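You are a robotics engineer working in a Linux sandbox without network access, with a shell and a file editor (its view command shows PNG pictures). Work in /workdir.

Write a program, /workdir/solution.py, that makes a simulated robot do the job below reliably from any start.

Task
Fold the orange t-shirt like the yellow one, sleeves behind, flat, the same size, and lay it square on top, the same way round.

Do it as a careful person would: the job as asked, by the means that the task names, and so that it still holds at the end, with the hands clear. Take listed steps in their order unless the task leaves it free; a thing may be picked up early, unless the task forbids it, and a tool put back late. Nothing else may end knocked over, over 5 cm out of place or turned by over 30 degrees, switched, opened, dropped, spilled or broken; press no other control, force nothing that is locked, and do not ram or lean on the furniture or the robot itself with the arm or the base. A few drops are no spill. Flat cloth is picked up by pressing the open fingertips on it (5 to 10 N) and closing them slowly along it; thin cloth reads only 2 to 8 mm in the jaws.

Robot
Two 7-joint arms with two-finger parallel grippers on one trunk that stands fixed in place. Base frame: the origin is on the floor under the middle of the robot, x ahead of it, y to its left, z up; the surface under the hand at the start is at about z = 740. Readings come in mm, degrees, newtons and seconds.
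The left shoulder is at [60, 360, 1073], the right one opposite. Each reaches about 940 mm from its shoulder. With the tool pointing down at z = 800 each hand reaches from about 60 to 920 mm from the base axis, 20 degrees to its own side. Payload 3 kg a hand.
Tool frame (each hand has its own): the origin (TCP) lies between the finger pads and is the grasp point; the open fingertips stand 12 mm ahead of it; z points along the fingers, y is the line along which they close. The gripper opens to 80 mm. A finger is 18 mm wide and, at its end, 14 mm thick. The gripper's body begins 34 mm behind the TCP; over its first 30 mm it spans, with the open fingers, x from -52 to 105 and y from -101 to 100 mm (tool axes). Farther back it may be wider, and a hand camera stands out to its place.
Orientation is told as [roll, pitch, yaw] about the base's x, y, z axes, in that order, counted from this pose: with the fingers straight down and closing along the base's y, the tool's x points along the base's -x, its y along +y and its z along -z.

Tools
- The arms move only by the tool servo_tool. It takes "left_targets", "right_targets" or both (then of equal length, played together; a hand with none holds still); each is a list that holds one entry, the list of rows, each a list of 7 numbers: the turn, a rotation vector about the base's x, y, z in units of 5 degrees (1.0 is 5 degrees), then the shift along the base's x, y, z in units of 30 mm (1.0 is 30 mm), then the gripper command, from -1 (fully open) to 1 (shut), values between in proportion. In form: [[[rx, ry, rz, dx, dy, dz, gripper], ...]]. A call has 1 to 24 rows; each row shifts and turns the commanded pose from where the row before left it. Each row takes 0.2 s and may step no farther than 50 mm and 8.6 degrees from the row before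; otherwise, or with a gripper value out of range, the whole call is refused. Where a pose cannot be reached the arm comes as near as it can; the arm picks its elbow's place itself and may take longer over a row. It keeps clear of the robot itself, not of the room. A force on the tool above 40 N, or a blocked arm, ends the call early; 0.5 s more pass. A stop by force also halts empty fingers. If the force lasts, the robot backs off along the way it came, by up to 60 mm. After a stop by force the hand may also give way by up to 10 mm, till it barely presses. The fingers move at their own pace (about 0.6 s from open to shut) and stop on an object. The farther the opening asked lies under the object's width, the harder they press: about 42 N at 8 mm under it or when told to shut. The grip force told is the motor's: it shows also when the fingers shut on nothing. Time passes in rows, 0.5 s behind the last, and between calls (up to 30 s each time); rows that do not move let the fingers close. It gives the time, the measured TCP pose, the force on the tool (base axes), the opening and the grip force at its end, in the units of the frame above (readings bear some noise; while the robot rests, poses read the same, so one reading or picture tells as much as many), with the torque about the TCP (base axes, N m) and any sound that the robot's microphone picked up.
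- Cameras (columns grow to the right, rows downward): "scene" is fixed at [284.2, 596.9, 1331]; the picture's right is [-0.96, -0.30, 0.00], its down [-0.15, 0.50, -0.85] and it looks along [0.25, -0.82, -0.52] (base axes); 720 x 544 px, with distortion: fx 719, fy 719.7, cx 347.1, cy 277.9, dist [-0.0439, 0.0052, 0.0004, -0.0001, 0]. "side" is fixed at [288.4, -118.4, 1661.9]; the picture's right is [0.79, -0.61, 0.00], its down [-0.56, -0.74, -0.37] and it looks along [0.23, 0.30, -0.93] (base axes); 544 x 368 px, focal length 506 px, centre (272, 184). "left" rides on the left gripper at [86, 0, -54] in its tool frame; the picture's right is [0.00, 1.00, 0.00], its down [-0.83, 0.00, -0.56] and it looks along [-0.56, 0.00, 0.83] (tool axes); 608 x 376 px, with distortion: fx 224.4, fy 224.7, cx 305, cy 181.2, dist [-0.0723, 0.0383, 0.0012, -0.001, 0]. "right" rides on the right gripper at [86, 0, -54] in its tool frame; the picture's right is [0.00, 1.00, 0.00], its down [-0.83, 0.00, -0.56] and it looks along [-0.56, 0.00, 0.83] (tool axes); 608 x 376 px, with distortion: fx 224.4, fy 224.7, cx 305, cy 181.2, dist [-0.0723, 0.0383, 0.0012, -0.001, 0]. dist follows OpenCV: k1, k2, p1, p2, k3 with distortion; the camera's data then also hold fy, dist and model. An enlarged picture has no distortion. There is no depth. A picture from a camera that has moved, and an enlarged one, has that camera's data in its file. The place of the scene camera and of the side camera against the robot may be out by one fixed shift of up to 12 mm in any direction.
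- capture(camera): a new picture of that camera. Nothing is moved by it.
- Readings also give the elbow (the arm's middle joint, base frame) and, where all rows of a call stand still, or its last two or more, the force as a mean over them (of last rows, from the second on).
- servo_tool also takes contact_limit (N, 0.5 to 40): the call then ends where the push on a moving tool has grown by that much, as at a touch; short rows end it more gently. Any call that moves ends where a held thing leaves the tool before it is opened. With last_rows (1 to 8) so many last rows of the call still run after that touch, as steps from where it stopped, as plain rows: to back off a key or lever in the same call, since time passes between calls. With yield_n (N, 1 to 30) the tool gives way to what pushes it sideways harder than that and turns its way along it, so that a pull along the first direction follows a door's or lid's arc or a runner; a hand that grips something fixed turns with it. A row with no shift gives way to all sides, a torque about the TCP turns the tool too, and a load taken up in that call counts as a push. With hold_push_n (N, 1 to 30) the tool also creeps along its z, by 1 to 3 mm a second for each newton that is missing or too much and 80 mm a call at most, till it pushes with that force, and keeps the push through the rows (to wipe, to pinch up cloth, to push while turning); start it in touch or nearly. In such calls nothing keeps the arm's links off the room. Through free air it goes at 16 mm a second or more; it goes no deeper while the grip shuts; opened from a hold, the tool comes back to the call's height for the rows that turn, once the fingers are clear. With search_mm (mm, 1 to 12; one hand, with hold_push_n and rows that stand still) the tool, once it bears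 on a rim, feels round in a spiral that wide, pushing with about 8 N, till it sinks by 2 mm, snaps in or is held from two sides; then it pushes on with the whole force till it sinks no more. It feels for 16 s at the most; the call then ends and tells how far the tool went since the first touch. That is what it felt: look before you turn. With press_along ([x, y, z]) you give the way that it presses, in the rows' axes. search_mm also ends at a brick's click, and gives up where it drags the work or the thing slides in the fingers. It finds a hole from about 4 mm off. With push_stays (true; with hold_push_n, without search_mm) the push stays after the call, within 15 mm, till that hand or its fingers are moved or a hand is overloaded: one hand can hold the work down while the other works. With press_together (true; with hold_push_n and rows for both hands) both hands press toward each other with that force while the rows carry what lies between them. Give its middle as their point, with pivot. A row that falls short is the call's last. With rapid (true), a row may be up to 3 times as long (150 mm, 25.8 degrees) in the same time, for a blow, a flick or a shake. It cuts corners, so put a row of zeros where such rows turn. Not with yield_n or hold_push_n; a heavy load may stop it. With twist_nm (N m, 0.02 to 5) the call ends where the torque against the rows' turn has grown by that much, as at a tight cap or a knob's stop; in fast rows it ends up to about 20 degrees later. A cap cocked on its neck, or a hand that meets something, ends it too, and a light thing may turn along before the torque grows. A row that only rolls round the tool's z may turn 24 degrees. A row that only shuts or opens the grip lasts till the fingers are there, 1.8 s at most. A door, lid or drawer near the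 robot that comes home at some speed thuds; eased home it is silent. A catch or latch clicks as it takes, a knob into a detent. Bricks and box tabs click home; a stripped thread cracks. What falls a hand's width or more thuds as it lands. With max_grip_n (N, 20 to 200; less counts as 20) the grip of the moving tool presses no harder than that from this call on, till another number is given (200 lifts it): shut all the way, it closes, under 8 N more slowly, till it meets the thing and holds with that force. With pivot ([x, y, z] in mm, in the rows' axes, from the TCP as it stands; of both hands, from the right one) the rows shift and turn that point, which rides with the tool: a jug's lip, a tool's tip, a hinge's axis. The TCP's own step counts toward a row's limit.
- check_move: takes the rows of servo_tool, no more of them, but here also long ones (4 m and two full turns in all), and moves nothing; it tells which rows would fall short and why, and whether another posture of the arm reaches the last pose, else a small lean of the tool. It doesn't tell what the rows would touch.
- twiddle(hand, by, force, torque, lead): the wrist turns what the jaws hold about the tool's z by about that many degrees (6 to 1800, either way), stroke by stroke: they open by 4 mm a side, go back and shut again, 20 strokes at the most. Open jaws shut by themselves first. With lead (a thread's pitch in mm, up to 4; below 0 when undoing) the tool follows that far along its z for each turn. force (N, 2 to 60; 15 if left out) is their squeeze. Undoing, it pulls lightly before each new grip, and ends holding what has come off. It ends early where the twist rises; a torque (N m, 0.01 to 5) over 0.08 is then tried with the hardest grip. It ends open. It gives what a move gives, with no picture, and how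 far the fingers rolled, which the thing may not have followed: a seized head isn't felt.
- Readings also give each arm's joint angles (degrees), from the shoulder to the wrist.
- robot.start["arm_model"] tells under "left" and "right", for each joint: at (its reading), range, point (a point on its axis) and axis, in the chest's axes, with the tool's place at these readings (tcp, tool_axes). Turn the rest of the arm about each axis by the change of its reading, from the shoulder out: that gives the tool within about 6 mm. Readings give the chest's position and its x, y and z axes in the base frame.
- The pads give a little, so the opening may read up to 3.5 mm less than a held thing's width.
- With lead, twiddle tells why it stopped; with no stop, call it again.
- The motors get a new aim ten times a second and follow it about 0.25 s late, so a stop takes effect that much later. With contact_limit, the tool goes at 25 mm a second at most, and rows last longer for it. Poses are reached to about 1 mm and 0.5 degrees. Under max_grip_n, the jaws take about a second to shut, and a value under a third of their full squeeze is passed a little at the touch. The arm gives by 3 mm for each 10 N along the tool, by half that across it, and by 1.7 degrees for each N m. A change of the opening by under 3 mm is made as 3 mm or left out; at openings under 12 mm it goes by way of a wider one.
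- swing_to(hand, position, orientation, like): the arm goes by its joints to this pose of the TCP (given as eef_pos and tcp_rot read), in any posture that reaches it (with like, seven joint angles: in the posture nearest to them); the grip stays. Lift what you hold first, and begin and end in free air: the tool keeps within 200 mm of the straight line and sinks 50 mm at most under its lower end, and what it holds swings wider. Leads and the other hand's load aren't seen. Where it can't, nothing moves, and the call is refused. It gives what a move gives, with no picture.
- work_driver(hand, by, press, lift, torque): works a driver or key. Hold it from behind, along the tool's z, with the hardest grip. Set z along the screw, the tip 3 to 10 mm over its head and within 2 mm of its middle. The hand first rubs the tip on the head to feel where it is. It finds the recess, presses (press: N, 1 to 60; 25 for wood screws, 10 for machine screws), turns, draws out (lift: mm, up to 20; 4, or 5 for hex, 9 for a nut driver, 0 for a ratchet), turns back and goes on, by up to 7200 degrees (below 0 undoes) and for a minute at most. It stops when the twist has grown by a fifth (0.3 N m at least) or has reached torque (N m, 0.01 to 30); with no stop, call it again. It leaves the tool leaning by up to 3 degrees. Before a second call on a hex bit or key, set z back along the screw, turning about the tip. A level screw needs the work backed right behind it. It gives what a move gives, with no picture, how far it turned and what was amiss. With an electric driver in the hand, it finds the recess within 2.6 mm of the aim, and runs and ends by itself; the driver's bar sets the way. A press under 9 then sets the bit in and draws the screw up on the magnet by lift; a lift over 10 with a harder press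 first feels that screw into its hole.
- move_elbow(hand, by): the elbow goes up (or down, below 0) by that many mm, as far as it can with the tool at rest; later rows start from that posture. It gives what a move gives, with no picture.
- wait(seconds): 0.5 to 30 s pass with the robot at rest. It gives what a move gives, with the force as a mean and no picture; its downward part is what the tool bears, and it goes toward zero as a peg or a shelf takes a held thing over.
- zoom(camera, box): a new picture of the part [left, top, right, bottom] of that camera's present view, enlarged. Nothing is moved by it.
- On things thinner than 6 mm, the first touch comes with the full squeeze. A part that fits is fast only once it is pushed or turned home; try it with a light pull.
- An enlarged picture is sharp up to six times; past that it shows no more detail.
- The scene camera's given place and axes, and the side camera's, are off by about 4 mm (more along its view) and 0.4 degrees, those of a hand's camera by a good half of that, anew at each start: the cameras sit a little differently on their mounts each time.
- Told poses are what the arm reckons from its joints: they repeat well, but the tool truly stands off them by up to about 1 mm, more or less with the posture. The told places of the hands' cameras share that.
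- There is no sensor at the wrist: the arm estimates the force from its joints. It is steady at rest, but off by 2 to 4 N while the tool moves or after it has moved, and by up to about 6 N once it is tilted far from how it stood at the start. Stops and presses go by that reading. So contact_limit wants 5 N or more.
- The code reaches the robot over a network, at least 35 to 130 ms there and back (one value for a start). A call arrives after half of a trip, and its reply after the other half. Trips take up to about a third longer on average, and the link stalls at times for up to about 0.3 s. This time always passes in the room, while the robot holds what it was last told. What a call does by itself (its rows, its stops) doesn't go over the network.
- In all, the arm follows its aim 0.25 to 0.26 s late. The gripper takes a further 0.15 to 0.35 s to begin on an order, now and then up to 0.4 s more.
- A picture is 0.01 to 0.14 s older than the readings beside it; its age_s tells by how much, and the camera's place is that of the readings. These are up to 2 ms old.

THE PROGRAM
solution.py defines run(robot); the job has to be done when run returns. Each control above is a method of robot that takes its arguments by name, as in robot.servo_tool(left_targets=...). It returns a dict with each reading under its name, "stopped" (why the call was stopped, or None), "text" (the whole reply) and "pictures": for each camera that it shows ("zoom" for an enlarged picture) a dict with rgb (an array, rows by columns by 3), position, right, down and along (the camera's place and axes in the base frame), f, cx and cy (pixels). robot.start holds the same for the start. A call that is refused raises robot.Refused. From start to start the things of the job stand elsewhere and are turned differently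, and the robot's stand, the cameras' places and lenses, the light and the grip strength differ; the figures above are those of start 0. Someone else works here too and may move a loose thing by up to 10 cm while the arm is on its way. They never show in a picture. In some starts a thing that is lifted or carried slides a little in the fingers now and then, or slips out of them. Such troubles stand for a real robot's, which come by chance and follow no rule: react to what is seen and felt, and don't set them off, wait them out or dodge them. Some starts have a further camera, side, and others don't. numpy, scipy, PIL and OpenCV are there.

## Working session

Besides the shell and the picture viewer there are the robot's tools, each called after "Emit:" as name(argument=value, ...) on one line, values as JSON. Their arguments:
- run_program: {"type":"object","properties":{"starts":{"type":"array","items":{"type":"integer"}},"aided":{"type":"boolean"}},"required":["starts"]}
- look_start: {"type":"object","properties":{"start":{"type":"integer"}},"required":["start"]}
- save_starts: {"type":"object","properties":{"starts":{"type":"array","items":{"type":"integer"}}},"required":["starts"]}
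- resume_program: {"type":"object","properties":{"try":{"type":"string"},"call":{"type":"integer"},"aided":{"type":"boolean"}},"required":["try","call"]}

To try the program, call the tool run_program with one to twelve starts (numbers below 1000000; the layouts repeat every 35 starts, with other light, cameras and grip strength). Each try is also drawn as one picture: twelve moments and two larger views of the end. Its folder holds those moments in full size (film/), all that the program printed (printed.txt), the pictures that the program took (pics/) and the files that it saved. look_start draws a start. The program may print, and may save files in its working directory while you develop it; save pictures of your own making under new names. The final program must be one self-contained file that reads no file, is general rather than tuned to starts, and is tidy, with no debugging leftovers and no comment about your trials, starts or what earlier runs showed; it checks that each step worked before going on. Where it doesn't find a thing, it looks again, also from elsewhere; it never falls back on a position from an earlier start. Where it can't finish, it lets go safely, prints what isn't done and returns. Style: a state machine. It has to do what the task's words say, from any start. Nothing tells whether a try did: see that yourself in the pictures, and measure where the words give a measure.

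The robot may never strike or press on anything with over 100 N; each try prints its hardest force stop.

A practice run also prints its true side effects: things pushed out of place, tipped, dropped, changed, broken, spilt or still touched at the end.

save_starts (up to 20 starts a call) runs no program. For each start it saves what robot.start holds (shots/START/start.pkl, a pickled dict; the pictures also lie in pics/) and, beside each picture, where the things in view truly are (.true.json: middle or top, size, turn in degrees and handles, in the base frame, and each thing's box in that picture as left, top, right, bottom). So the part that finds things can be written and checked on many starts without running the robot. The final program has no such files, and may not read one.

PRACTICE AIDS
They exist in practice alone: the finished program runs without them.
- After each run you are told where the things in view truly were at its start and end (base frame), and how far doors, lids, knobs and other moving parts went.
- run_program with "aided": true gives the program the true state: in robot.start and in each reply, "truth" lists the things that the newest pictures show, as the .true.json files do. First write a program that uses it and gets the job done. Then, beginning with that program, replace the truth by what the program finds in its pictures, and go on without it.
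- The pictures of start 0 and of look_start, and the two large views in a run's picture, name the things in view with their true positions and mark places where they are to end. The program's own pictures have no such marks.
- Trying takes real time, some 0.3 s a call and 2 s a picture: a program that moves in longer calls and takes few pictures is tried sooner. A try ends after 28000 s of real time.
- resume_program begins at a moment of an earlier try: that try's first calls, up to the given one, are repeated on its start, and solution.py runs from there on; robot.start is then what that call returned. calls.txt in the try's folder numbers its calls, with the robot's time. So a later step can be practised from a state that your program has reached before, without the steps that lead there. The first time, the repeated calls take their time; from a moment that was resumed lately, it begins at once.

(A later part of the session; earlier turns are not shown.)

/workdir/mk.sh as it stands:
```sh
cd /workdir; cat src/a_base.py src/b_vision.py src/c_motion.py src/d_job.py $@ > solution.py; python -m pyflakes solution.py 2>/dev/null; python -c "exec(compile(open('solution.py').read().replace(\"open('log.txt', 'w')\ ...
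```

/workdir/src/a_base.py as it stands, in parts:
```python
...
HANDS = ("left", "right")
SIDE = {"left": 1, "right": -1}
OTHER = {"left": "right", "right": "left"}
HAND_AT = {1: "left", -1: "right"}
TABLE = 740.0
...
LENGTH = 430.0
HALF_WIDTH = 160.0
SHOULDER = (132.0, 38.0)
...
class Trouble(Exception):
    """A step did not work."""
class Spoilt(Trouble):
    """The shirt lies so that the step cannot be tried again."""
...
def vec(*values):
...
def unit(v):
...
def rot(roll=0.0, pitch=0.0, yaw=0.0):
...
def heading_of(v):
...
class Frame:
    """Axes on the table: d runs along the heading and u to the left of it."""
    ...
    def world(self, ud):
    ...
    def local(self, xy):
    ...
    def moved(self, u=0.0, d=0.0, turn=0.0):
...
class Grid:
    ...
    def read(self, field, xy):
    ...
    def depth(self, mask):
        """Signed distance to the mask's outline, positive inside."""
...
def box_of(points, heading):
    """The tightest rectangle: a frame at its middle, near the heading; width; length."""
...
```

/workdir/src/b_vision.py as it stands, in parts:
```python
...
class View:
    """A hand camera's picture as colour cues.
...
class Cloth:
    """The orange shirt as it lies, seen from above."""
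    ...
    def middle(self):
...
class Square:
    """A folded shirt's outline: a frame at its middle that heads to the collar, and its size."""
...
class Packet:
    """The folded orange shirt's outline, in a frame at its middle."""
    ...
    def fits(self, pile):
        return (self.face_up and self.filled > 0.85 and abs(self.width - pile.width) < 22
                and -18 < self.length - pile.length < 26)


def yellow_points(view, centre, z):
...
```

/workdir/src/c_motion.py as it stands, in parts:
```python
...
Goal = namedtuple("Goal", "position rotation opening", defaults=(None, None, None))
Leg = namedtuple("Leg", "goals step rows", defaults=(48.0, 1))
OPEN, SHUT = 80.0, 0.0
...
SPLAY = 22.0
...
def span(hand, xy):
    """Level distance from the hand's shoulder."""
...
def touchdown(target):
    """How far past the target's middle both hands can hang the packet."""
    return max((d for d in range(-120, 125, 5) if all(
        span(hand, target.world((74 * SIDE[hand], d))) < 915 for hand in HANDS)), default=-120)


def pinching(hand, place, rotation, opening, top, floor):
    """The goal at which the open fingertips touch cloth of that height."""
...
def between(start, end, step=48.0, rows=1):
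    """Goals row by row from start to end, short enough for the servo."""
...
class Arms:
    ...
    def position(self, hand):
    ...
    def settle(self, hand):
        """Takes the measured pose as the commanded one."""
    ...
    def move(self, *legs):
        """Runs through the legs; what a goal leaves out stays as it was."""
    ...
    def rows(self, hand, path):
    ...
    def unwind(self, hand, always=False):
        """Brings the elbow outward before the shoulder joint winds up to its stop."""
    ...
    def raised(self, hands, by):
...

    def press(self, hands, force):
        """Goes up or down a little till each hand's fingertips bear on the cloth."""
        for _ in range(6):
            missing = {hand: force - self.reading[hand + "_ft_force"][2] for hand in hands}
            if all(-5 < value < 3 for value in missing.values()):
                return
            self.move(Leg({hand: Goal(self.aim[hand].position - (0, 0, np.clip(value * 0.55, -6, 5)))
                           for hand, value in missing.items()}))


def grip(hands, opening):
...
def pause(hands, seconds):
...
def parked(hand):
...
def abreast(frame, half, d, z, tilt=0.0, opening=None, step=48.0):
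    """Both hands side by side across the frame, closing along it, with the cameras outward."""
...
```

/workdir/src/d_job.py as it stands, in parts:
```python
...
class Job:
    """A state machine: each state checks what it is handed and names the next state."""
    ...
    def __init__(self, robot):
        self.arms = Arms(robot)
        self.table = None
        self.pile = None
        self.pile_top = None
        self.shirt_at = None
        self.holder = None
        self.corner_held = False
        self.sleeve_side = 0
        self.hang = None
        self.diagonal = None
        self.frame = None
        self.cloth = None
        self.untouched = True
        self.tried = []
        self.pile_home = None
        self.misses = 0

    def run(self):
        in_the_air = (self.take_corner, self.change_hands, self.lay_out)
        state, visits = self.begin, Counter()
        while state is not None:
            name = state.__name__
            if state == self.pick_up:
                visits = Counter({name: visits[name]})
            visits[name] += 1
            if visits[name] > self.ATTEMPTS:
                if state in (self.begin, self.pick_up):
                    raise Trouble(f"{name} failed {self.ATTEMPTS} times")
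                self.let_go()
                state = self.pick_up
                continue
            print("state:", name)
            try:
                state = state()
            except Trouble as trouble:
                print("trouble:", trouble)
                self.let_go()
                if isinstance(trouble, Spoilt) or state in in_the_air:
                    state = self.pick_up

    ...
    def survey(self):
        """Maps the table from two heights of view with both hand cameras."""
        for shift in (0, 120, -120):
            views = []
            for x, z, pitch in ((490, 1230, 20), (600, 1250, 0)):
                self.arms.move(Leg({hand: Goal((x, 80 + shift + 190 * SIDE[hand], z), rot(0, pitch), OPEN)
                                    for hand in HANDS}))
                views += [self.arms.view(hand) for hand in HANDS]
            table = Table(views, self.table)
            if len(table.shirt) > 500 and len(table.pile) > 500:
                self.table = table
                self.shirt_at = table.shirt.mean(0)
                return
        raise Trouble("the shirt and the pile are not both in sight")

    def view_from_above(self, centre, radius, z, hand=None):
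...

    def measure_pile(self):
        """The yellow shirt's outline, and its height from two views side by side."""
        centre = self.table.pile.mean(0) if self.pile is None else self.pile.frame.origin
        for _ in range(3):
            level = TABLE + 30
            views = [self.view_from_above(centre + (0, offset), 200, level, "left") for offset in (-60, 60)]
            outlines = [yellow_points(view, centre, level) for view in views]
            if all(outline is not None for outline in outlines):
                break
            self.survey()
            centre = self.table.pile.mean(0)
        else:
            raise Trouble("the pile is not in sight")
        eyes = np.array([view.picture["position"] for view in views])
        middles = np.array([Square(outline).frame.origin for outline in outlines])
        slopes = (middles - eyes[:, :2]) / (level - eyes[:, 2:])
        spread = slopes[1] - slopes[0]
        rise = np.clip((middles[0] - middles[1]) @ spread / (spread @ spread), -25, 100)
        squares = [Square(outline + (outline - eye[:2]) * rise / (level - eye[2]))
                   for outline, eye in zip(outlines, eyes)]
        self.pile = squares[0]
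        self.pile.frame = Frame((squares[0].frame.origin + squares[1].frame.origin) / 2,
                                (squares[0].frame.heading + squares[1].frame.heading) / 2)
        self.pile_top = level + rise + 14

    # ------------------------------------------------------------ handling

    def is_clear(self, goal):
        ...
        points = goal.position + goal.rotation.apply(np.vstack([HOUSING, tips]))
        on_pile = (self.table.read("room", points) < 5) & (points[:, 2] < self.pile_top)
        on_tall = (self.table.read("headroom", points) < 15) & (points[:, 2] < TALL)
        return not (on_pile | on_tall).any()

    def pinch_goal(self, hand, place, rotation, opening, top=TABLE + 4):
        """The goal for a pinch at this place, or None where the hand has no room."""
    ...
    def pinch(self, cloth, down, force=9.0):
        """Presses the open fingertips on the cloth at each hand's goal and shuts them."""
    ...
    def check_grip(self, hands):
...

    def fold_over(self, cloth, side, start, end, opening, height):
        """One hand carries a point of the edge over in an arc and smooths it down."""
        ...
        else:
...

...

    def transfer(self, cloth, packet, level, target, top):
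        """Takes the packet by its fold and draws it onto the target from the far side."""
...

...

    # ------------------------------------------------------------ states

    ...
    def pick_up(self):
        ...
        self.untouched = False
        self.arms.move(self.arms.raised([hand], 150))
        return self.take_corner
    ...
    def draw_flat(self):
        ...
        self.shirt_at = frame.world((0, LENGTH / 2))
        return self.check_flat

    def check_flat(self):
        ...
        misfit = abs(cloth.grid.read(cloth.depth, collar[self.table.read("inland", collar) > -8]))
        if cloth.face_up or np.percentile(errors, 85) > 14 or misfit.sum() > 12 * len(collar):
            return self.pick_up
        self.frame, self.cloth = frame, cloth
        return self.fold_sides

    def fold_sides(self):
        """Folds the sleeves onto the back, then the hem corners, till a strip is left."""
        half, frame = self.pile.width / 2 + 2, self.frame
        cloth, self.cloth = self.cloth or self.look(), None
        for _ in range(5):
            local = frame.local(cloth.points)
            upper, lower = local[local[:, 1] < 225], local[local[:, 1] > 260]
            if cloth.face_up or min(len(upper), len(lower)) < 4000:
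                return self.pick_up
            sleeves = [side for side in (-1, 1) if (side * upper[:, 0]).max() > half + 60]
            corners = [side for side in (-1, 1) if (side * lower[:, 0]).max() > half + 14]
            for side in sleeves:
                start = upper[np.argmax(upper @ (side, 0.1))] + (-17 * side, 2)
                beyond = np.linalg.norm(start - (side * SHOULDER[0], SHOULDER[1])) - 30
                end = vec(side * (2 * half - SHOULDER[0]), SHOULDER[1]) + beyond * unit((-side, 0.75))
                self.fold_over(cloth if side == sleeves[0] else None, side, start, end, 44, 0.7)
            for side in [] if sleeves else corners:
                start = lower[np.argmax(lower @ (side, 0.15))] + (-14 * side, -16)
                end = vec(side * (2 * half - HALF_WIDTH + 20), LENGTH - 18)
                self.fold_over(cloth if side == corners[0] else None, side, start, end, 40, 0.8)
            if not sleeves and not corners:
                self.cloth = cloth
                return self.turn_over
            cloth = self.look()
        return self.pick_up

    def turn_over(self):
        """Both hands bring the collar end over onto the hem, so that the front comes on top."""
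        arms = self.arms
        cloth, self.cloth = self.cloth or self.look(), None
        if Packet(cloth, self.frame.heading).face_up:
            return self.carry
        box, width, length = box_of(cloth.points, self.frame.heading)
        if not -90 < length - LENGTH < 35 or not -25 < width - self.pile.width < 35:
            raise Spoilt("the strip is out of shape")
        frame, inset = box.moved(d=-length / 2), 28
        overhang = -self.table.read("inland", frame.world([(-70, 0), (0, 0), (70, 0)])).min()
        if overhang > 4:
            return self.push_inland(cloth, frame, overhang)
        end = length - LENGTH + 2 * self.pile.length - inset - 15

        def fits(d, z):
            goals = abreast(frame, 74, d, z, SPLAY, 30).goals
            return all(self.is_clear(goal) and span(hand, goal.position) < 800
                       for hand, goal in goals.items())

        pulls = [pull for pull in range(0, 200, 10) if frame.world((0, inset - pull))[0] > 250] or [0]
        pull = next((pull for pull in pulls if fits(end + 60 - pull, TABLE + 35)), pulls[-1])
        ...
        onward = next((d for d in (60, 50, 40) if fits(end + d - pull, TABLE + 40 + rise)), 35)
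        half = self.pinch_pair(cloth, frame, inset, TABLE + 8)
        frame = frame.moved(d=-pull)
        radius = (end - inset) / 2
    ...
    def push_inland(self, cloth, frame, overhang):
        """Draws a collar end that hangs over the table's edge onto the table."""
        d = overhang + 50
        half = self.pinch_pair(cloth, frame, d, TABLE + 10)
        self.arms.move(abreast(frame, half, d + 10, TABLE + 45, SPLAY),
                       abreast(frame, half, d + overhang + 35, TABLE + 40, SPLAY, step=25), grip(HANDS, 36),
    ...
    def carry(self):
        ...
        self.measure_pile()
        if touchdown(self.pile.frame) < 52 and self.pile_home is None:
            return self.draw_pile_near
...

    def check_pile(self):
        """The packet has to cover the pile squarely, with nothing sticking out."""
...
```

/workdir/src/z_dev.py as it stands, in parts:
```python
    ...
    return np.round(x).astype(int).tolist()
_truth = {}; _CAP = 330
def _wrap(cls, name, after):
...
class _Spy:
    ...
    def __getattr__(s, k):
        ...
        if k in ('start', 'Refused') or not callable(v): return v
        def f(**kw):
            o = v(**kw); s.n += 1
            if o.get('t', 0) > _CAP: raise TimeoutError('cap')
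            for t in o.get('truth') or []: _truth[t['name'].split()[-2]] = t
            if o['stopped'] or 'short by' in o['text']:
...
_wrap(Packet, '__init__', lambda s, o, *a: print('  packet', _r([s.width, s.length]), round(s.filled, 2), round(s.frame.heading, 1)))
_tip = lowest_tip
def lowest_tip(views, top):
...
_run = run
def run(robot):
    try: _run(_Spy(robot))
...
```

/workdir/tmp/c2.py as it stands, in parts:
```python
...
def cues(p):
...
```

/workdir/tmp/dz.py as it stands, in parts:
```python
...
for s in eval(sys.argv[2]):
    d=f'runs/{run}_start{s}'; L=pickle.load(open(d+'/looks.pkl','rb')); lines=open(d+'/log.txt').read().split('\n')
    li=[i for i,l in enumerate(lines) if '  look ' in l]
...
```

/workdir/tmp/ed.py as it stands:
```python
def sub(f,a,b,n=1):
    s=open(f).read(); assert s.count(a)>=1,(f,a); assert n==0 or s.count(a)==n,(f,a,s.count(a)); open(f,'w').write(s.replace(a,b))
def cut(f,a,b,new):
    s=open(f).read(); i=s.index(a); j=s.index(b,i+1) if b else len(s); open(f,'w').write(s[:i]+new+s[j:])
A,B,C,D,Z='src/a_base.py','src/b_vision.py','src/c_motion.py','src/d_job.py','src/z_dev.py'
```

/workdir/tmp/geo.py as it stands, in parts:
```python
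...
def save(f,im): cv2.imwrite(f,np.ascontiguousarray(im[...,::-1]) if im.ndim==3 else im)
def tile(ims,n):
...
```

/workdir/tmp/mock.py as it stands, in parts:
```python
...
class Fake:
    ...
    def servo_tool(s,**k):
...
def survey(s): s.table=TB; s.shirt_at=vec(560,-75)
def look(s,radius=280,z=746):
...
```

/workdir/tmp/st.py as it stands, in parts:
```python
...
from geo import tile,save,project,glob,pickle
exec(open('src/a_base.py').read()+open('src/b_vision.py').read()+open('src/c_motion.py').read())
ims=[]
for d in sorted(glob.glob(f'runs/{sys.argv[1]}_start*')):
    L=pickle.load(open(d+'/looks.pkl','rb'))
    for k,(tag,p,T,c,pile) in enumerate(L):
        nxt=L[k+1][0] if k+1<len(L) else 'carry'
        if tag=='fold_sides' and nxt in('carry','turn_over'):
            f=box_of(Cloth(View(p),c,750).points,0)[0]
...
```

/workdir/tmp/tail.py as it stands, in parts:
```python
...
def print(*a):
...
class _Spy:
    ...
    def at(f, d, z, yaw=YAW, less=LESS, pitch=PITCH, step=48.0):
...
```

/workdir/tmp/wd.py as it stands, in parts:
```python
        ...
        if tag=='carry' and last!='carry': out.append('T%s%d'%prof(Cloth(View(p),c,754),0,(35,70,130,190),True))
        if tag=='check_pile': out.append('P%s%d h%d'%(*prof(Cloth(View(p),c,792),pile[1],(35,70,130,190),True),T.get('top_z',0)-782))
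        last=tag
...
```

View /workdir/tmp/a.png

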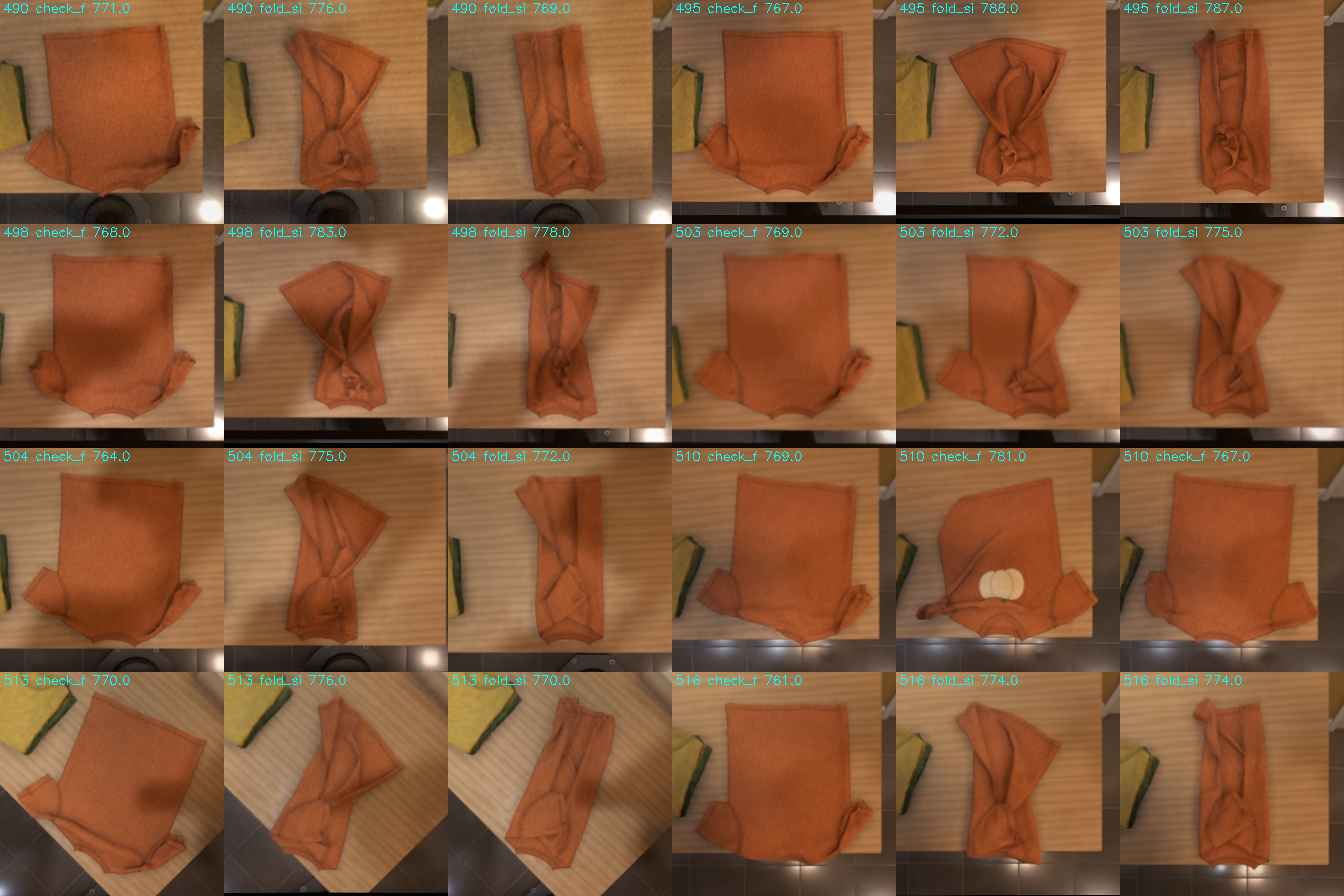

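```bash
cd /workdir && cat > tmp/sh.py <<'E'
import sys; sys.path.insert(0,'/workdir/tmp')
from geo import tile,save,ortho,glob,pickle
exec(open('src/a_base.py').read()+open('src/b_vision.py').read()+open('src/c_motion.py').read())
ims=[]
for d in sorted(glob.glob(f'runs/{sys.argv[1]}_start*')):
    L=pickle.load(open(d+'/looks.pkl','rb')); txt=open(d+'/log.txt').read()
    bodies=re.findall(r'body \[(-?\d+), (-?\d+)\] (-?[\d.]+)',txt); flats=[k for k,l in enumerate(L) if l[0]=='check_flat']
    for k,b in zip(flats,bodies):
        if k+1>=len(L) or L[k+1][0]!='fold_sides': continue
        f=Frame((int(b[0]),int(b[1])),float(b[2])); c=Cloth(View(L[k][1]),L[k][3],746); loc=f.local(c.points); up=loc[loc[:,1]<225]
        j=k+1
        while j+1<len(L) and L[j+1][0]=='fold_sides': j+=1
        c2=Cloth(View(L[j][1]),L[j][3],750); l2=f.local(c2.points)
        out=[]
        for side in(-1,1):
            st=up[np.argmax(up@(side,.1))]+(-17*side,2)
            out.append(f"st{np.round(st).astype(int)} edge"+str([int((side*l2[abs(l2[:,1]-x)<5,0]).max(initial=0)) for x in (40,70,130,215,300,400)]))
        print(d.split('start')[1],*out)
        for cc,kk in((c,k),(c2,j)):
            U,Dd=np.meshgrid(np.arange(270,-270,-1.25) if cc is c else np.arange(130,-130,-1.25),np.arange(250,-20,-1.25)); P=np.dstack([f.world(np.dstack([U,Dd])),np.full(U.shape,748)])
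            v=View(L[kk][1]); rgb=np.float32(L[kk][1]['rgb']); v.cues.update(r=rgb[...,0],g=rgb[...,1],b=rgb[...,2]); o=np.dstack(v.read(P,'r','g','b')[1:])
            ims.append(np.uint8(np.clip(o*(150/max(60,np.percentile(o[...,0],60))),0,255)))
        o=np.hstack([ims.pop(-2),ims.pop()]); cv2.putText(o,d.split('start')[1],(3,12),0,.42,(0,255,255)); ims.append(o)
save('/workdir/tmp/a.png',tile(ims,2))
E
python tmp/sh.py 025
```

```text
490 st[-206  150] edge[99, 101, 94, 85, 77, 70] st[221 116] edge[87, 87, 90, 92, 99, 102]
492 st[-215  133] edge[96, 96, 93, 91, 87, 78] st[215 121] edge[83, 83, 84, 85, 90, 97]
495 st[-209  151] edge[91, 91, 87, 89, 85, 73] st[205 131] edge[82, 84, 86, 90, 90, 102]
498 st[-198  162] edge[78, 75, 68, 51, 79, 12] st[195 138] edge[81, 100, 95, 84, 74, 72]
499 st[-196  165] edge[87, 86, 87, 86, 80, 66] st[214 107] edge[73, 78, 84, 88, 95, 84]
503 st[-201  153] edge[96, 97, 90, 85, 80, 70] st[221 114] edge[83, 86, 90, 92, 95, 89]
504 st[-202  158] edge[93, 93, 89, 81, 73, 63] st[224 115] edge[71, 79, 87, 93, 100, 103]
513 st[-202  157] edge[86, 91, 88, 82, 73, 58] st[216 110] edge[82, 89, 91, 90, 91, 99]
516 st[-202  155] edge[56, 86, 86, 83, 81, 72] st[226 113] edge[63, 93, 97, 92, 88, 81]
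517 st[-200  158] edge[98, 95, 92, 89, 89, 88] st[219 117] edge[76, 80, 81, 85, 86, 87]
518 st[-195  156] edge[44, 86, 86, 85, 80, 66] st[227 127] edge[0, 95, 95, 86, 83, 77]
```

View /workdir/tmp/a.png

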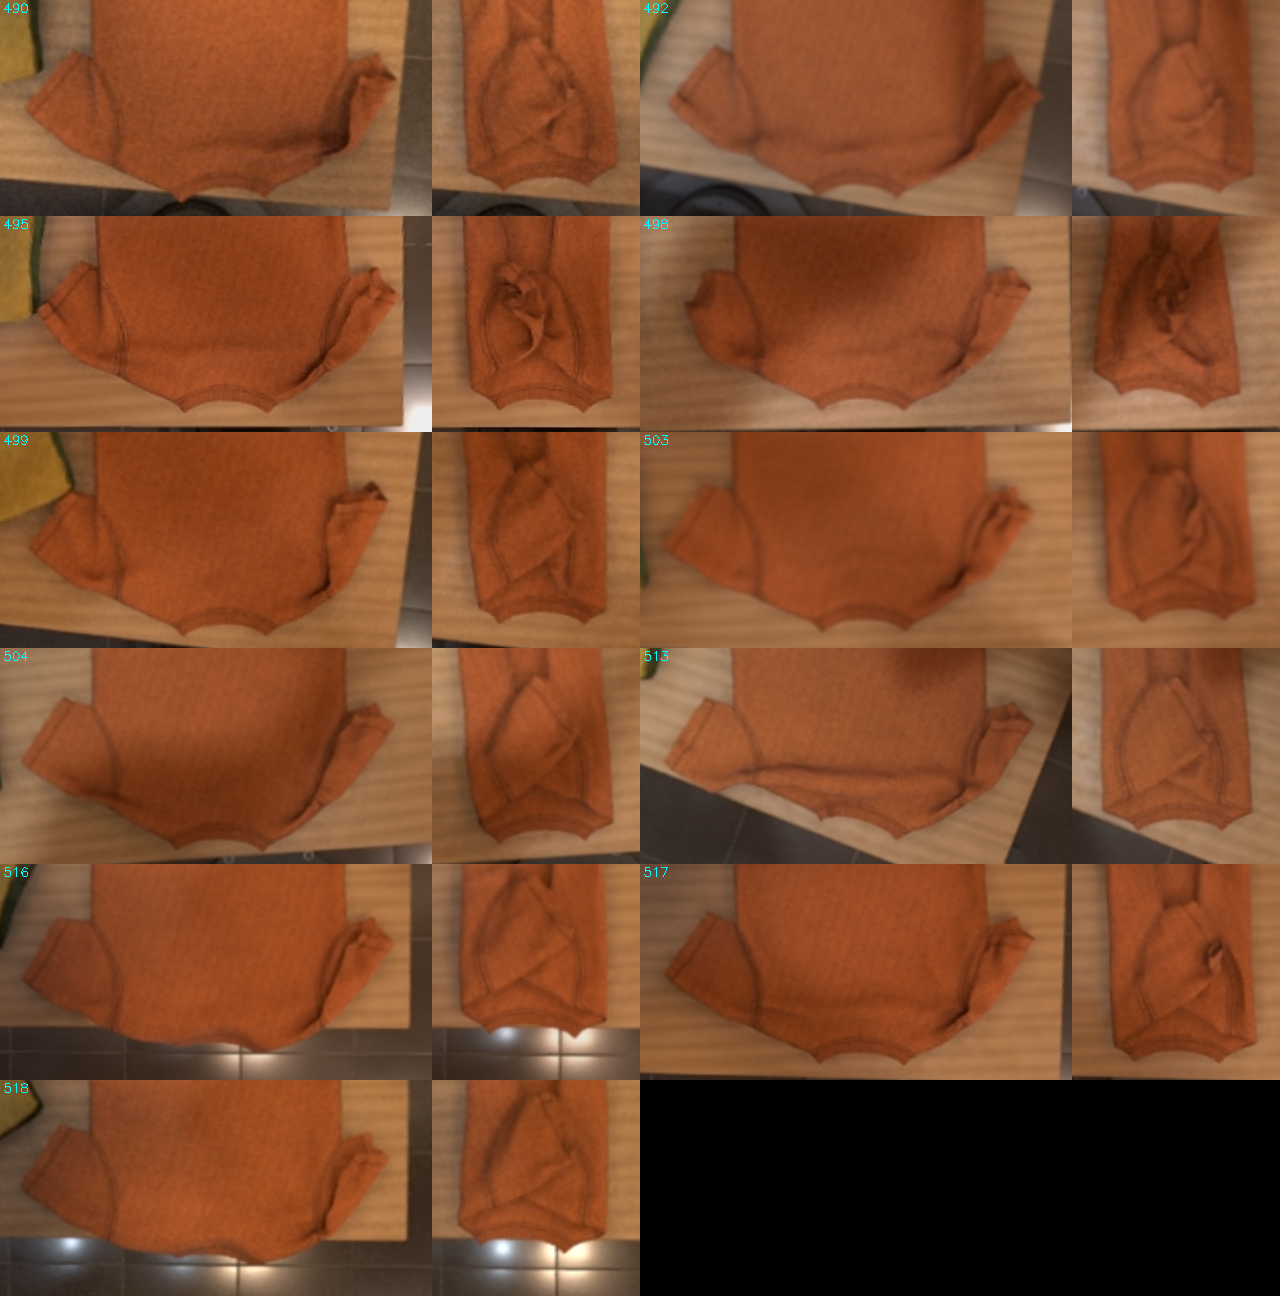

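```bash
cd /workdir && cat > tmp/q1.py <<'E'
import sys,json; sys.path.insert(0,'/workdir/tmp')
from geo import tile,save,ortho,glob,pickle
exec(open('src/a_base.py').read()+open('src/b_vision.py').read()+open('src/c_motion.py').read())
out=[]
for s in range(35):
    T=None
    for f in glob.glob(f'shots/{s}/pics/*.true.json'):
        j=json.load(open(f)); j=j if isinstance(j,list) else j.get('things',j)
        for t in j:
            if 'yellow' in t['name']: T=t
    f=Frame(T['centre'][:2],T['yaw']+90)
    out.append(f"L{s} {np.round(f.origin).astype(int)} h{f.heading:.0f} td{touchdown(f)} far{span('left',f.world((0,150))):.0f}")
print(' | '.join(o for o in out if 'td120' not in o)); print(T)
for d in sorted(glob.glob('runs/025_start*')):
    L=pickle.load(open(d+'/looks.pkl','rb'))
    for k,(tag,p,T,c,pile) in enumerate(L):
        if tag=='fold_sides' and k+1<len(L) and L[k+1][0] in('carry','turn_over'):
            cl=Cloth(View(p),c,746); f,w,l=box_of(cl.points,0); print(d[-3:],int(w),int(l),round(cl.area/w/l,2),end=' | ')
        if tag=='check_pile' and d[-3:]=='504': TT=T
print(TT)
E
python tmp/q1.py; grep -h 'body' runs/025_start{510,513,516,518}/log.txt; grep -h ' pile ' runs/025_start*/log.txt | awk '$1<20' | cut -c9-
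```

```text
L14 [560 478] h9 td-10 far663 | L20 [650 381] h-16 td75 far734 | L23 [819 236] h-36 td60 far906 | L25 [543 346] h22 td110 far624 | L26 [735 319] h-17 td40 far823 | L27 [497 427] h31 td50 far584 | L28 [725 339] h32 td-35 far794
{'name': 'folded yellow t-shirt', 'centre': [484.0, 343.0, 771.0], 'size': [189.0, 229.0, 21.0], 'yaw': -82.0, 'tilt': 0, 'foot_top_z': [761.0, 782.0], 'box': [271, 58, 389, 191]}
490 191 436 0.91 | 492 183 430 0.93 | 495 188 435 0.87 | 498 184 434 0.76 | 499 179 443 0.9 | 503 185 432 0.93 | 504 178 438 0.95 | 513 183 432 0.88 | 516 187 443 0.87 | 517 181 445 0.93 | 518 186 432 0.86 | {'name': 'orange t-shirt', 'centre': [456.0, 459.0, 795.0], 'corners': [[527.0, 571.0, 794.0], [354.0, 528.0, 800.0], [384.0, 357.0, 799.0], [572.0, 373.0, 780.0]], 'top_z': 822.0, 'own_corners': [[536.0, 512.0, 790.0], [541.0, 464.0, 791.0], [505.0, 498.0, 800.0], [495.0, 435.0, 790.0]], 'lies_open': 0.28, 'neck': [564.0, 473.0, 783.0]}
  87.0   body [451, 52] -5.6 [ 3.   9.8 12.7] collar 21.4 plan [460, 50] -5.0
 233.9   body [432, -20] 12.3 [ 2.1 18.  51.2] collar 35.7 plan [460, 50] -5.0
 309.7   body [457, 63] -5.7 [2.5 4.4 6.5] collar 5.7 plan [460, 50] -5.0
  90.0   body [390, 77] -23.8 [2.1 6.  9. ] collar 24.7 plan [400, 70] -25.0
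  92.6   body [473, -2] 0.3 [2.5 4.6 6.9] collar 9.9 plan [480, 0] 0.0
  89.7   body [469, -5] 0.4 [ 2.7  8.3 10.7] collar 16.0 plan [480, 0] 0.0
 pile [539, 302] 11.6 [190, 224, 781] [542.0, 304.0, 771.0] -78.0
 pile [564, 63] -9.9 [184, 219, 786] [566.0, 64.0, 771.0] -100.0
 pile [462, 397] 0.0 [185, 220, 778] [467.0, 397.0, 771.0] -90.0
 pile [429, 455] 0.8 [189, 225, 768] [429.0, 457.0, 771.0] -89.0
 pile [457, 342] 27.0 [190, 225, 777] [457.0, 344.0, 771.0] -63.0
 pile [381, 409] 14.2 [190, 223, 777] [380.0, 409.0, 771.0] -76.0
 pile [557, 475] 9.9 [187, 222, 787] [560.0, 478.0, 771.0] -81.0
 pile [647, 382] -15.4 [191, 224, 773] [650.0, 381.0, 771.0] -106.0
 pile [817, 239] -36.5 [188, 217, 793] [819.0, 235.0, 771.0] -126.0
 pile [735, 322] -17.2 [192, 225, 777] [735.0, 319.0, 771.0] -107.0
 pile [496, 422] 31.3 [190, 224, 783] [497.0, 427.0, 771.0] -59.0
 pile [726, 337] 32.3 [193, 225, 770] [725.0, 339.0, 771.0] -58.0
```

```bash
cd /workdir && cp -r src src_025 && cat > tmp/p1.py <<'E'
exec(open('tmp/ed.py').read())
# --- motion
sub(C,'''    return max((d for d in range(-120, 125, 5) if all(
        span(hand, target.world((74 * SIDE[hand], d))) < 915 for hand in HANDS)), default=-120)''',
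'''    return max((d for d in range(-120, 100, 5) if all(
        span(hand, target.world((78 * SIDE[hand], d))) < 917 for hand in HANDS)), default=-120)''')
sub(C,'''    def press(self, hands, force):''','''    def feel(self, hand, depth):
        """Lowers the fingertips till they touch; gives the height of what they met."""
        start = self.aim[hand]
        path = between({hand: start}, {hand: start._replace(position=start.position - (0, 0, depth))})
        self.reading = self.robot.servo_tool(contact_limit=7, **{hand + "_targets": [self.rows(hand, path)]})
        self.settle(hand)
        height, touched = self.position(hand)[2] - 10, self.reading["stopped"]
        self.move(self.raised([hand], 80))
        if not touched:
            raise Trouble("nothing was felt under the fingers")
        return height

    def press(self, hands, force):''')
# --- vision
sub(B,'''        return (self.face_up and self.filled > 0.85 and abs(self.width - pile.width) < 22
                and -18 < self.length - pile.length < 26)''','''        return (self.face_up and self.filled > 0.85 and -22 < self.width - pile.width < 22
                and -18 < self.length - pile.length < 26)''')
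# --- job
cut(D,'''    def measure_pile(self):''','''    # ------------------------------------------------------------ handling''','''    def measure_pile(self):
        """The yellow shirt's outline; the first time, its height is felt as well."""
        centre = self.table.pile.mean(0) if self.pile is None else self.pile.frame.origin
        for _ in range(3):
            level = TABLE + 30 if self.pile_top is None else self.pile_top - 15
            view = self.view_from_above(centre, 200, level, "left")
            outline = yellow_points(view, centre, level)
            if outline is None:
                self.survey()
                centre = self.table.pile.mean(0)
                continue
            self.pile = Square(outline)
            centre = self.pile.frame.origin
            if self.pile_top is not None:
                return
            self.arms.move(Leg({"left": Goal(vec(*centre, TABLE + 120), rot(), 40)}))
            self.pile_top = self.arms.feel("left", 92)
        raise Trouble("the pile is not in sight")

''')
sub(D,'''                self.shirt_at = table.shirt.mean(0)
''','''                self.shirt_at = table.shirt.mean(0)
                if self.pile and np.linalg.norm(table.pile.mean(0) - self.pile.frame.origin) > 30:
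                    self.pile.frame = Frame(table.pile.mean(0), self.pile.frame.heading)
''')
sub(D,'''        on_pile = (self.table.read("room", points) < 5) & (points[:, 2] < self.pile_top)
''','''        beside = abs(self.pile.frame.local(points)) - (self.pile.width / 2, self.pile.length / 2)
        on_pile = (beside.max(1) < 10) & (points[:, 2] < self.pile_top)
''')
cut(D,'''    def fold_over(self''','''    def transfer(self''','''    def fold_over(self, cloth, side, start, end, opening, height, slant=0.0):
        """One hand carries a point of the edge over in an arc and smooths it down."""
        frame = self.frame
        hand = HAND_AT[side]
        far = {h: max(span(h, frame.world(start)), span(h, frame.world(end))) for h in HANDS}
        if far[hand] > max(790, far[OTHER[hand]]):
            hand = OTHER[hand]
        for _ in range(30):
            outer = frame.world(start + (side * (opening / 2 + 12), 0))
            goal = self.pinch_goal(hand, frame.world(start), rot(0, 0, frame.heading + slant), opening)
            if goal and self.table.read("inland", outer) > -8:
                break
            shift = vec(2 * side, 0) if span(hand, frame.world(start)) < 840 else vec(0, 2)
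            start, end = start - shift, end + shift * (1, -1)
        else:
            raise Spoilt("there is no room for the hand")
        while span(hand, frame.world(end)) > 850 and end[1] > LENGTH - 60:
            end = end - (0, 2)
        self.pinch(cloth, {hand: goal})
        radius, onward = np.linalg.norm(end - start) / 2, unit(end - start)
        arc = [Goal(frame.at(*(start + (end - start) * (1 - np.cos(angle)) / 2),
                             TABLE + 17 + height * radius * np.sin(angle) + 14 * angle / np.pi),
                    rot(0, 0, frame.heading + slant * (1 - angle / np.pi)))
               for angle in np.radians([45, 90, 135, 180])]
        if end[1] > LENGTH / 2:
            onward = vec(-side, 0)
        self.arms.move(*(Leg({hand: goal}, 30) for goal in arc), grip([hand], 26),
                       Leg({hand: Goal(frame.at(*(end + 22 * onward), TABLE + 36))}),
                       Leg({hand: Goal(frame.at(*(end + 25 * onward), TABLE + 130))}))

    def fold_sleeve(self, cloth, side, points):
        """The shoulder is folded narrower than the waist, as it opens when the packet hangs."""
        start = points[np.argmax(points @ (side, 0.1))] + (-17 * side, 2)
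        beyond = np.linalg.norm(start - (side * SHOULDER[0], SHOULDER[1])) - 12
        end = vec(side * (self.pile.width - SHOULDER[0]), SHOULDER[1]) + beyond * unit((-side, 1))
        self.fold_over(cloth, side, start, end, 44, 0.7)

    def fold_hem(self, cloth, side, points):
        corner = points[np.argmax(points @ (side, 0.15))]
        slant = np.clip(heading_of((corner[1] - 205, corner[0] - 25 * side)), -30, 30)
        start = corner + Frame((0, 0), slant).world((-14 * side, -16))[::-1]
        end = vec(side * (self.pile.width - HALF_WIDTH + 26), LENGTH - 18)
        self.fold_over(cloth, side, start, end, 40, 0.8, slant)

    def pinch_pair(self, cloth, frame, d, half, top):
        """Both hands pinch across the strip or the packet; next to the pile one stands steeper."""
        for leans in ((SPLAY, SPLAY), (14, 26), (26, 14), (4, 26), (26, 4)):
            goals = {hand: abreast(frame, half, d, top, lean).goals[hand] for hand, lean in zip(HANDS, leans)}
            down = {hand: self.pinch_goal(hand, goal.position[:2], goal.rotation, 44, top)
                    for hand, goal in goals.items()}
            if None not in down.values():
                return self.pinch(cloth, down)
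        raise Spoilt("there is no room for the hands")

''')
cut(D,'''    def transfer(self''','''    # ------------------------------------------------------------ states''','''    def transfer(self, cloth, packet):
        """Takes the packet by its fold and draws it onto the pile from the far side."""
        arms, target, top, inset, half = self.arms, self.pile.frame, self.pile_top, 14, 76
        frame = packet.frame.moved(d=-packet.length / 2)
        self.pinch_pair(cloth, frame, inset, half - 2, TABLE + 16)
        high = top + packet.length + 8
        far, end = touchdown(target), inset + 4 - packet.length / 2
        arms.move(abreast(frame, half, inset + 25, TABLE + 120, SPLAY),
                  abreast(frame, half, inset + 130, high + 25, SPLAY))
        arms.floor = top
        arms.move(abreast(target, half, far - 40, high + 15, SPLAY),
                  abreast(target, half, far, high - 2, SPLAY), pause(HANDS, 0.6))
        self.check_grip(HANDS)
        arms.move(abreast(target, half, end + 8, top + 44, SPLAY, step=30),
                  abreast(target, half, end, top + 34, SPLAY), grip(HANDS, 30))
        arms.move(arms.raised(HANDS, 70))
        arms.floor = TABLE
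        arms.move(Leg({"right": Goal(arms.aim["right"].position + (0, -200, 80))}))
        self.shirt_at = target.origin

    def push_pile(self, by):
        """The left hand's open fingers push the pile along itself by its lowest shirt."""
        frame, way = self.pile.frame, np.sign(by)
        # On the way out the packet lies on the pile, and the hand leans away from it.
        rotation = rot(0, -22 if by > 0 else 0, frame.heading)

        def tips(travel, height, step=48.0):
            place = frame.at(0, way * (travel - self.pile.length / 2 - 11), TABLE + height)
            return Leg({"left": Goal(place + 12 * rotation.apply([0, 0, 1]), rotation, OPEN)}, step)

        self.arms.move(Leg({"right": parked("right")}), tips(20, 170))
        self.arms.unwind("left")
        self.arms.move(tips(-20, 110), tips(-20, 14))
        self.arms.move(tips(abs(by), 14, 12), tips(abs(by) - 25, 16), tips(abs(by) - 30, 160))
        self.pile.frame = frame.moved(d=by)

    def pile_is_away(self):
        return self.pile_home is not None and self.pile.frame.local(self.pile_home)[1] > 42

''')
sub(D,"self.arms.move(self.arms.raised([hand], 150))","self.arms.move(self.arms.raised([hand], 100), Leg({hand: Goal(rotation=rot())}))")
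sub(D,"        self.frame, self.cloth = frame, cloth\n","        self.frame, self.cloth, self.folded = frame, cloth, set()\n")
sub(D,"misfit.sum() > 12 * len(collar)","misfit.sum() > 22 * len(collar)")
cut(D,'''    def fold_sides(self):''','''    def turn_over(self):''','''    def fold_sides(self):
        """Folds the sleeves onto the back, then the hem corners, till a strip is left."""
        for _ in range(9):
            cloth, self.cloth = self.cloth or self.look(), None
            local = self.frame.local(cloth.points)
            upper, lower = local[local[:, 1] < 225], local[local[:, 1] > 260]
            if cloth.face_up or min(len(upper), len(lower)) < 4000:
                return self.pick_up
            folds = [(fold, side, points)
                     for fold, points, spare in ((self.fold_sleeve, upper, 60), (self.fold_hem, lower, 20))
                     for side in (-1, 1)
                     if (side * points[:, 0]).max() > self.pile.width / 2 + spare
                     or (fold == self.fold_hem and side not in self.folded)]
            if not folds:
                self.cloth = cloth
                return self.turn_over
            fold, side, points = folds[0]
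            fold(cloth, side, points)
        return self.pick_up

''')
sub(D,"        self.fold_over(cloth, side, start, end, 40, 0.8, slant)\n","        self.fold_over(cloth, side, start, end, 40, 0.8, slant)\n        self.folded.add(side)\n")
sub(D,'''        if Packet(cloth, self.frame.heading).face_up:
            return self.carry
        box, width, length = box_of(cloth.points, self.frame.heading)
        if not -90 < length - LENGTH < 35 or not -25 < width - self.pile.width < 35:
''','''        box, width, length = box_of(cloth.points, self.frame.heading)
        if length < 0.7 * LENGTH:
            return self.carry
        if length > LENGTH + 35 or abs(width - self.pile.width) > 30 or cloth.area < 0.81 * width * length:
''')
sub(D,"        half = self.pinch_pair(cloth, frame, inset, TABLE + 8)\n","        self.pinch_pair(cloth, frame, inset, half - 1, TABLE + 8)\n")
sub(D,"        frame, inset = box.moved(d=-length / 2), 28\n","        frame, inset, half = box.moved(d=-length / 2), 28, 72\n")
sub(D,"goals = abreast(frame, 74, d, z, SPLAY, 30).goals","goals = abreast(frame, half, d, z, SPLAY, 30).goals")
sub(D,'''        d = overhang + 50
        half = self.pinch_pair(cloth, frame, d, TABLE + 10)
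''','''        d, half = overhang + 50, 72
        self.pinch_pair(cloth, frame, d, half - 1, TABLE + 10)
''')
cut(D,'''        if touchdown(self.pile.frame) < 52''','''    def check_pile(self):''','''        pile = self.pile.frame
        if (touchdown(pile) < 65 and self.pile_home is None
                and span("left", pile.world((0, self.pile.length / 2 + 30))) < 830):
            return self.draw_pile_near
        self.transfer(cloth, packet)
        return self.check_pile

    def draw_pile_near(self):
        """If a short way will nearly do, the pile is drawn no farther than it may stay."""
        self.pile_home = self.pile.frame.origin
        wanted = 80 - touchdown(self.pile.frame)
        self.push_pile(-(min(wanted, 140) if wanted > 50 else min(wanted, 34)))
        return self.carry

''')
cut(D,'''        self.cloth = cloth
        self.misses += 1''','''def run(robot):''','''        self.cloth = cloth
        return self.take_off

    def take_off(self):
        """Takes a badly laid packet off the pile, to be folded anew."""
        cloth, self.cloth = self.cloth or self.look(200, self.pile_top + 12), None
        place = cloth.grid.xy[np.unravel_index(np.argmax(cloth.depth), cloth.depth.shape)]
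        self.pinch(cloth, {"left": pinching("left", place, rot(), 44, self.pile_top + 16, self.pile_top)})
        self.holder, self.corner_held, self.sleeve_side = "left", False, 0
        self.arms.move(self.arms.raised(["left"], 300))
        return self.take_corner

    def push_pile_back(self):
        """Pushes a pile that was drawn near back to its place; the packet shows how far it went."""
        if not self.pile_is_away():
            return None
        frame = self.pile.frame
        before = self.look(200, self.pile_top + 12).middle()
        self.push_pile(frame.local(self.pile_home)[1])
        self.shirt_at = self.pile.frame.origin
        went = self.look(200, self.pile_top + 12).middle() - before
        self.pile.frame = Frame(frame.origin + went, frame.heading)
        return self.push_pile_back


''')
sub(D,"        self.misses = 0\n","        self.folded = set()\n")
sub(D,"if state in (self.begin, self.pick_up):","if state in (self.begin, self.pick_up, self.push_pile_back):")
sub(Z,"        def f(**kw):\n            o = v(**kw); s.n += 1\n","        def f(**kw):\n            o = v(**kw); s.n += 1\n            if 'contact_limit' in kw: print('  feel', o['stopped'], o['left_eef_pos'], o['left_ft_force']); return o\n")
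sub(Z,"_CAP = 330","_CAP = 290")
sub(Z,"_tip = lowest_tip","""def _stop(self):
    self.arms.move(Leg({h: parked(h) for h in HANDS})); raise TimeoutError('would take off')
_stop.__name__ = 'take_off'; _take_off = Job.take_off; Job.take_off = _stop
_tip = lowest_tip""")
E
python tmp/p1.py && sh mk.sh src/z_dev.py && cat tmp/mock.py | head -60
```

```text
import sys,os,pickle,glob; sys.path.insert(0,'/workdir/tmp')
from geo import loadpic
src=''.join(open(f'/workdir/src/{n}.py').read() for n in ('a_base','b_vision','c_motion','d_job'))
exec(src)
class Fake:
    class Refused(Exception): pass
    def __init__(s):
        s.p={'left':vec(573,216,1075),'right':vec(596,-248,1000)}; s.R={h:rot() for h in HANDS}; s.w={h:80 for h in HANDS}; s.t=0; s.start=s.rd()
    def rd(s):
        o={'t':s.t,'stopped':None,'text':''}
        for h in HANDS: o.update({h+'_eef_pos':s.p[h].tolist(),h+'_tcp_rot':s.R[h].as_euler('xyz',degrees=True).tolist(),h+'_width':max(s.w[h],4),h+'_ft_force':[0,0,9 if s.p[h][2]<830 else 0],h+'_joint angles':[0,10,0,100,0,60,0]})
        return o
    def servo_tool(s,**k):
        for h in HANDS:
            for r in k.get(h+'_targets',[[]])[0]:
                assert np.linalg.norm(r[3:6])*30<=50 and np.linalg.norm(r[:3])*5<=8.6 and -1<=r[6]<=1,r
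                s.p[h]=s.p[h]+vec(*r[3:6])*30; s.R[h]=Rotation.from_rotvec(vec(*r[:3])*5,degrees=True)*s.R[h]; s.w[h]=40*(1-r[6])
                if stretch(h,s.p[h],s.R[h])>712: print('   far',h,s.p[h].round(),round(stretch(h,s.p[h],s.R[h])))
        s.t+=.5+.2*max(len(v[0]) for n,v in k.items() if 'targets' in n); return s.rd()
    def swing_to(s,**k): return s.rd()
    def wait(s,**k): return s.rd()
    def capture(s,camera): return {'pictures':{camera:S['heap']}}
S=pickle.load(open('/workdir/runs/015_start2/survey.pkl','rb'))
L={t:p[-1] for r in ('011_start249','014_start249') for t,p,_ in pickle.load(open(f'/workdir/runs/{r}/looks.pkl','rb'))}
seq=[S['heap']]+[L[k] for k in ('D','F1','side1','side2','packet','placed','placed','placed')]
TB=Table([View(p) for p in pickle.load(open('/workdir/runs/015_start14/survey.pkl','rb'))['s']]); TB.inland+=160; Job.is_clear=lambda *a:True
def survey(s): s.table=TB; s.shirt_at=vec(560,-75)
def look(s,radius=280,z=746):
    s.view_from_above(s.shirt_at,radius,z); p=seq.pop(0); return Cloth(View(p),p['position'],z)
def mp(s):
    s.pile=Square(yellow_points(View(S['pile']),(566,64),775)); s.pile.frame=Frame((559,317),8); s.pile_top=782
Job.survey,Job.look,Job.measure_pile=survey,look,mp
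Cloth.still_at=lambda *a:True
Job.pile_in_place=lambda *a:True
lowest_tip=lambda v,top:top+(30,10,-460)
folding_place=lambda t:Frame((400,-75),0)
r=Fake(); run(r); print(r.t)
```

```bash
cd /workdir && python - <<'E'
import pickle
for s in (504,503):
    L=pickle.load(open(f'runs/025_start{s}/looks.pkl','rb')); print([(k,l[0]) for k,l in enumerate(L)])
E
ls runs/025_start504/pics | head -30 | tr '\n' ' '; sed -n 1,40p tmp/pl.py; grep -n "def loadpic" -A8 tmp/geo.py
```

```text
[(0, 'pick_up'), (1, 'draw_flat'), (2, 'check_flat'), (3, 'fold_sides'), (4, 'fold_sides'), (5, 'fold_sides'), (6, 'carry'), (7, 'carry'), (8, 'check_pile')]
[(0, 'pick_up'), (1, 'draw_flat'), (2, 'check_flat'), (3, 'fold_sides'), (4, 'fold_sides'), (5, 'fold_sides'), (6, 'fold_sides'), (7, 'carry'), (8, 'check_pile'), (9, 'carry'), (10, 'pick_up')]
000_left.json 000_left.png 000_right.json 000_right.png 000_scene.json 000_scene.png 000_side.json 000_side.png 006_left.json 006_left.png 007_right.json 007_right.png 009_left.json 009_left.png 010_right.json 010_right.png 013_left.json 013_left.png 015_left.json 015_left.png 017_left.json 017_left.png 021_right.json 021_right.png 029_left.json 029_left.png 031_left.json 031_left.png 034_left.json 034_left.png import sys,time; sys.path.insert(0,'/workdir/tmp')
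from geo import tile,save,ortho,glob,pickle,loadpic
exec(open('src/a_base.py').read()+open('src/b_vision.py').read()+open('src/c_motion.py').read())
ims=[]
for d in sorted(glob.glob(f'runs/{sys.argv[1]}_start*')):
    fs=[f for f in sorted(glob.glob(d+'/pics/*.png')) if not f.split('/')[-1].startswith('000')][:4]
    T=Table([View(loadpic(f)) for f in fs])
    o=np.zeros(T.inland.shape+(3,),'u1'); o[T.inland>0]=(120,90,60); o[T.room<0]=(255,255,255)
    if hasattr(T,'headroom'): o[T.headroom<0]=(150,150,255)
    def px(p): return ((np.asarray(p)-T.grid.low)/4).astype('i4')
    for pts,c in ((T.shirt,(160,80,0)),(T.pile,(255,255,0))):
        i=px(pts); o[i[:,0],i[:,1]]=c
    out=d.split('start')[1]
    for sd,sides,c in ((-1,(-1,),(0,255,0)),(0,(1,-1),(255,0,255))):
        f=laying_place(T,sd)
        for s in sides:
            q=f.world([(s*240,0),(s*248,-63),(s*185,-215),(-s*23,-260),(-s*90,-290),(-s*100,-130),(-s*240,0)])
            cv2.polylines(o,[px(q)[:,::-1].copy()],True,c)
        out+=f' lay{f.origin.round()} {f.heading}'
    f=folding_place(T); q=f.world([(52,0),(247,105),(195,187),(160,215),(160,430),(-160,430),(-160,215),(-195,187),(-247,105),(-52,0)]); cv2.polylines(o,[px(q)[:,::-1].copy()],True,(0,255,255))
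    h=hanging_place(T); cv2.circle(o,tuple(px(h)[::-1].tolist()),4,(255,0,0),-1)
    print(out,'fold',f.origin,f.heading,'hang',h)
    o=o[::-1,::-1][20:,30:-30].copy(); cv2.putText(o,d.split('start')[1],(3,12),0,.45,(0,255,255)); ims.append(o)
save('tmp/a.png',tile(ims,4))
25:def loadpic(f):
26-    p=json.load(open(f.replace('.png','.json'))); p['rgb']=cv2.imread(f)[...,::-1].copy(); return p
27-def save(f,im): cv2.imwrite(f,np.ascontiguousarray(im[...,::-1]) if im.ndim==3 else im)
28-def tile(ims,n):
29-    h=max(i.shape[0] for i in ims); w=max(i.shape[1] for i in ims)
30-    ims=[np.pad(i,((0,h-i.shape[0]),(0,w-i.shape[1]),(0,0))) for i in ims]
31-    while len(ims)%n: ims.append(np.zeros_like(ims[0]))
32-    return np.vstack([np.hstack(ims[k:k+n]) for k in range(0,len(ims),n)])
```

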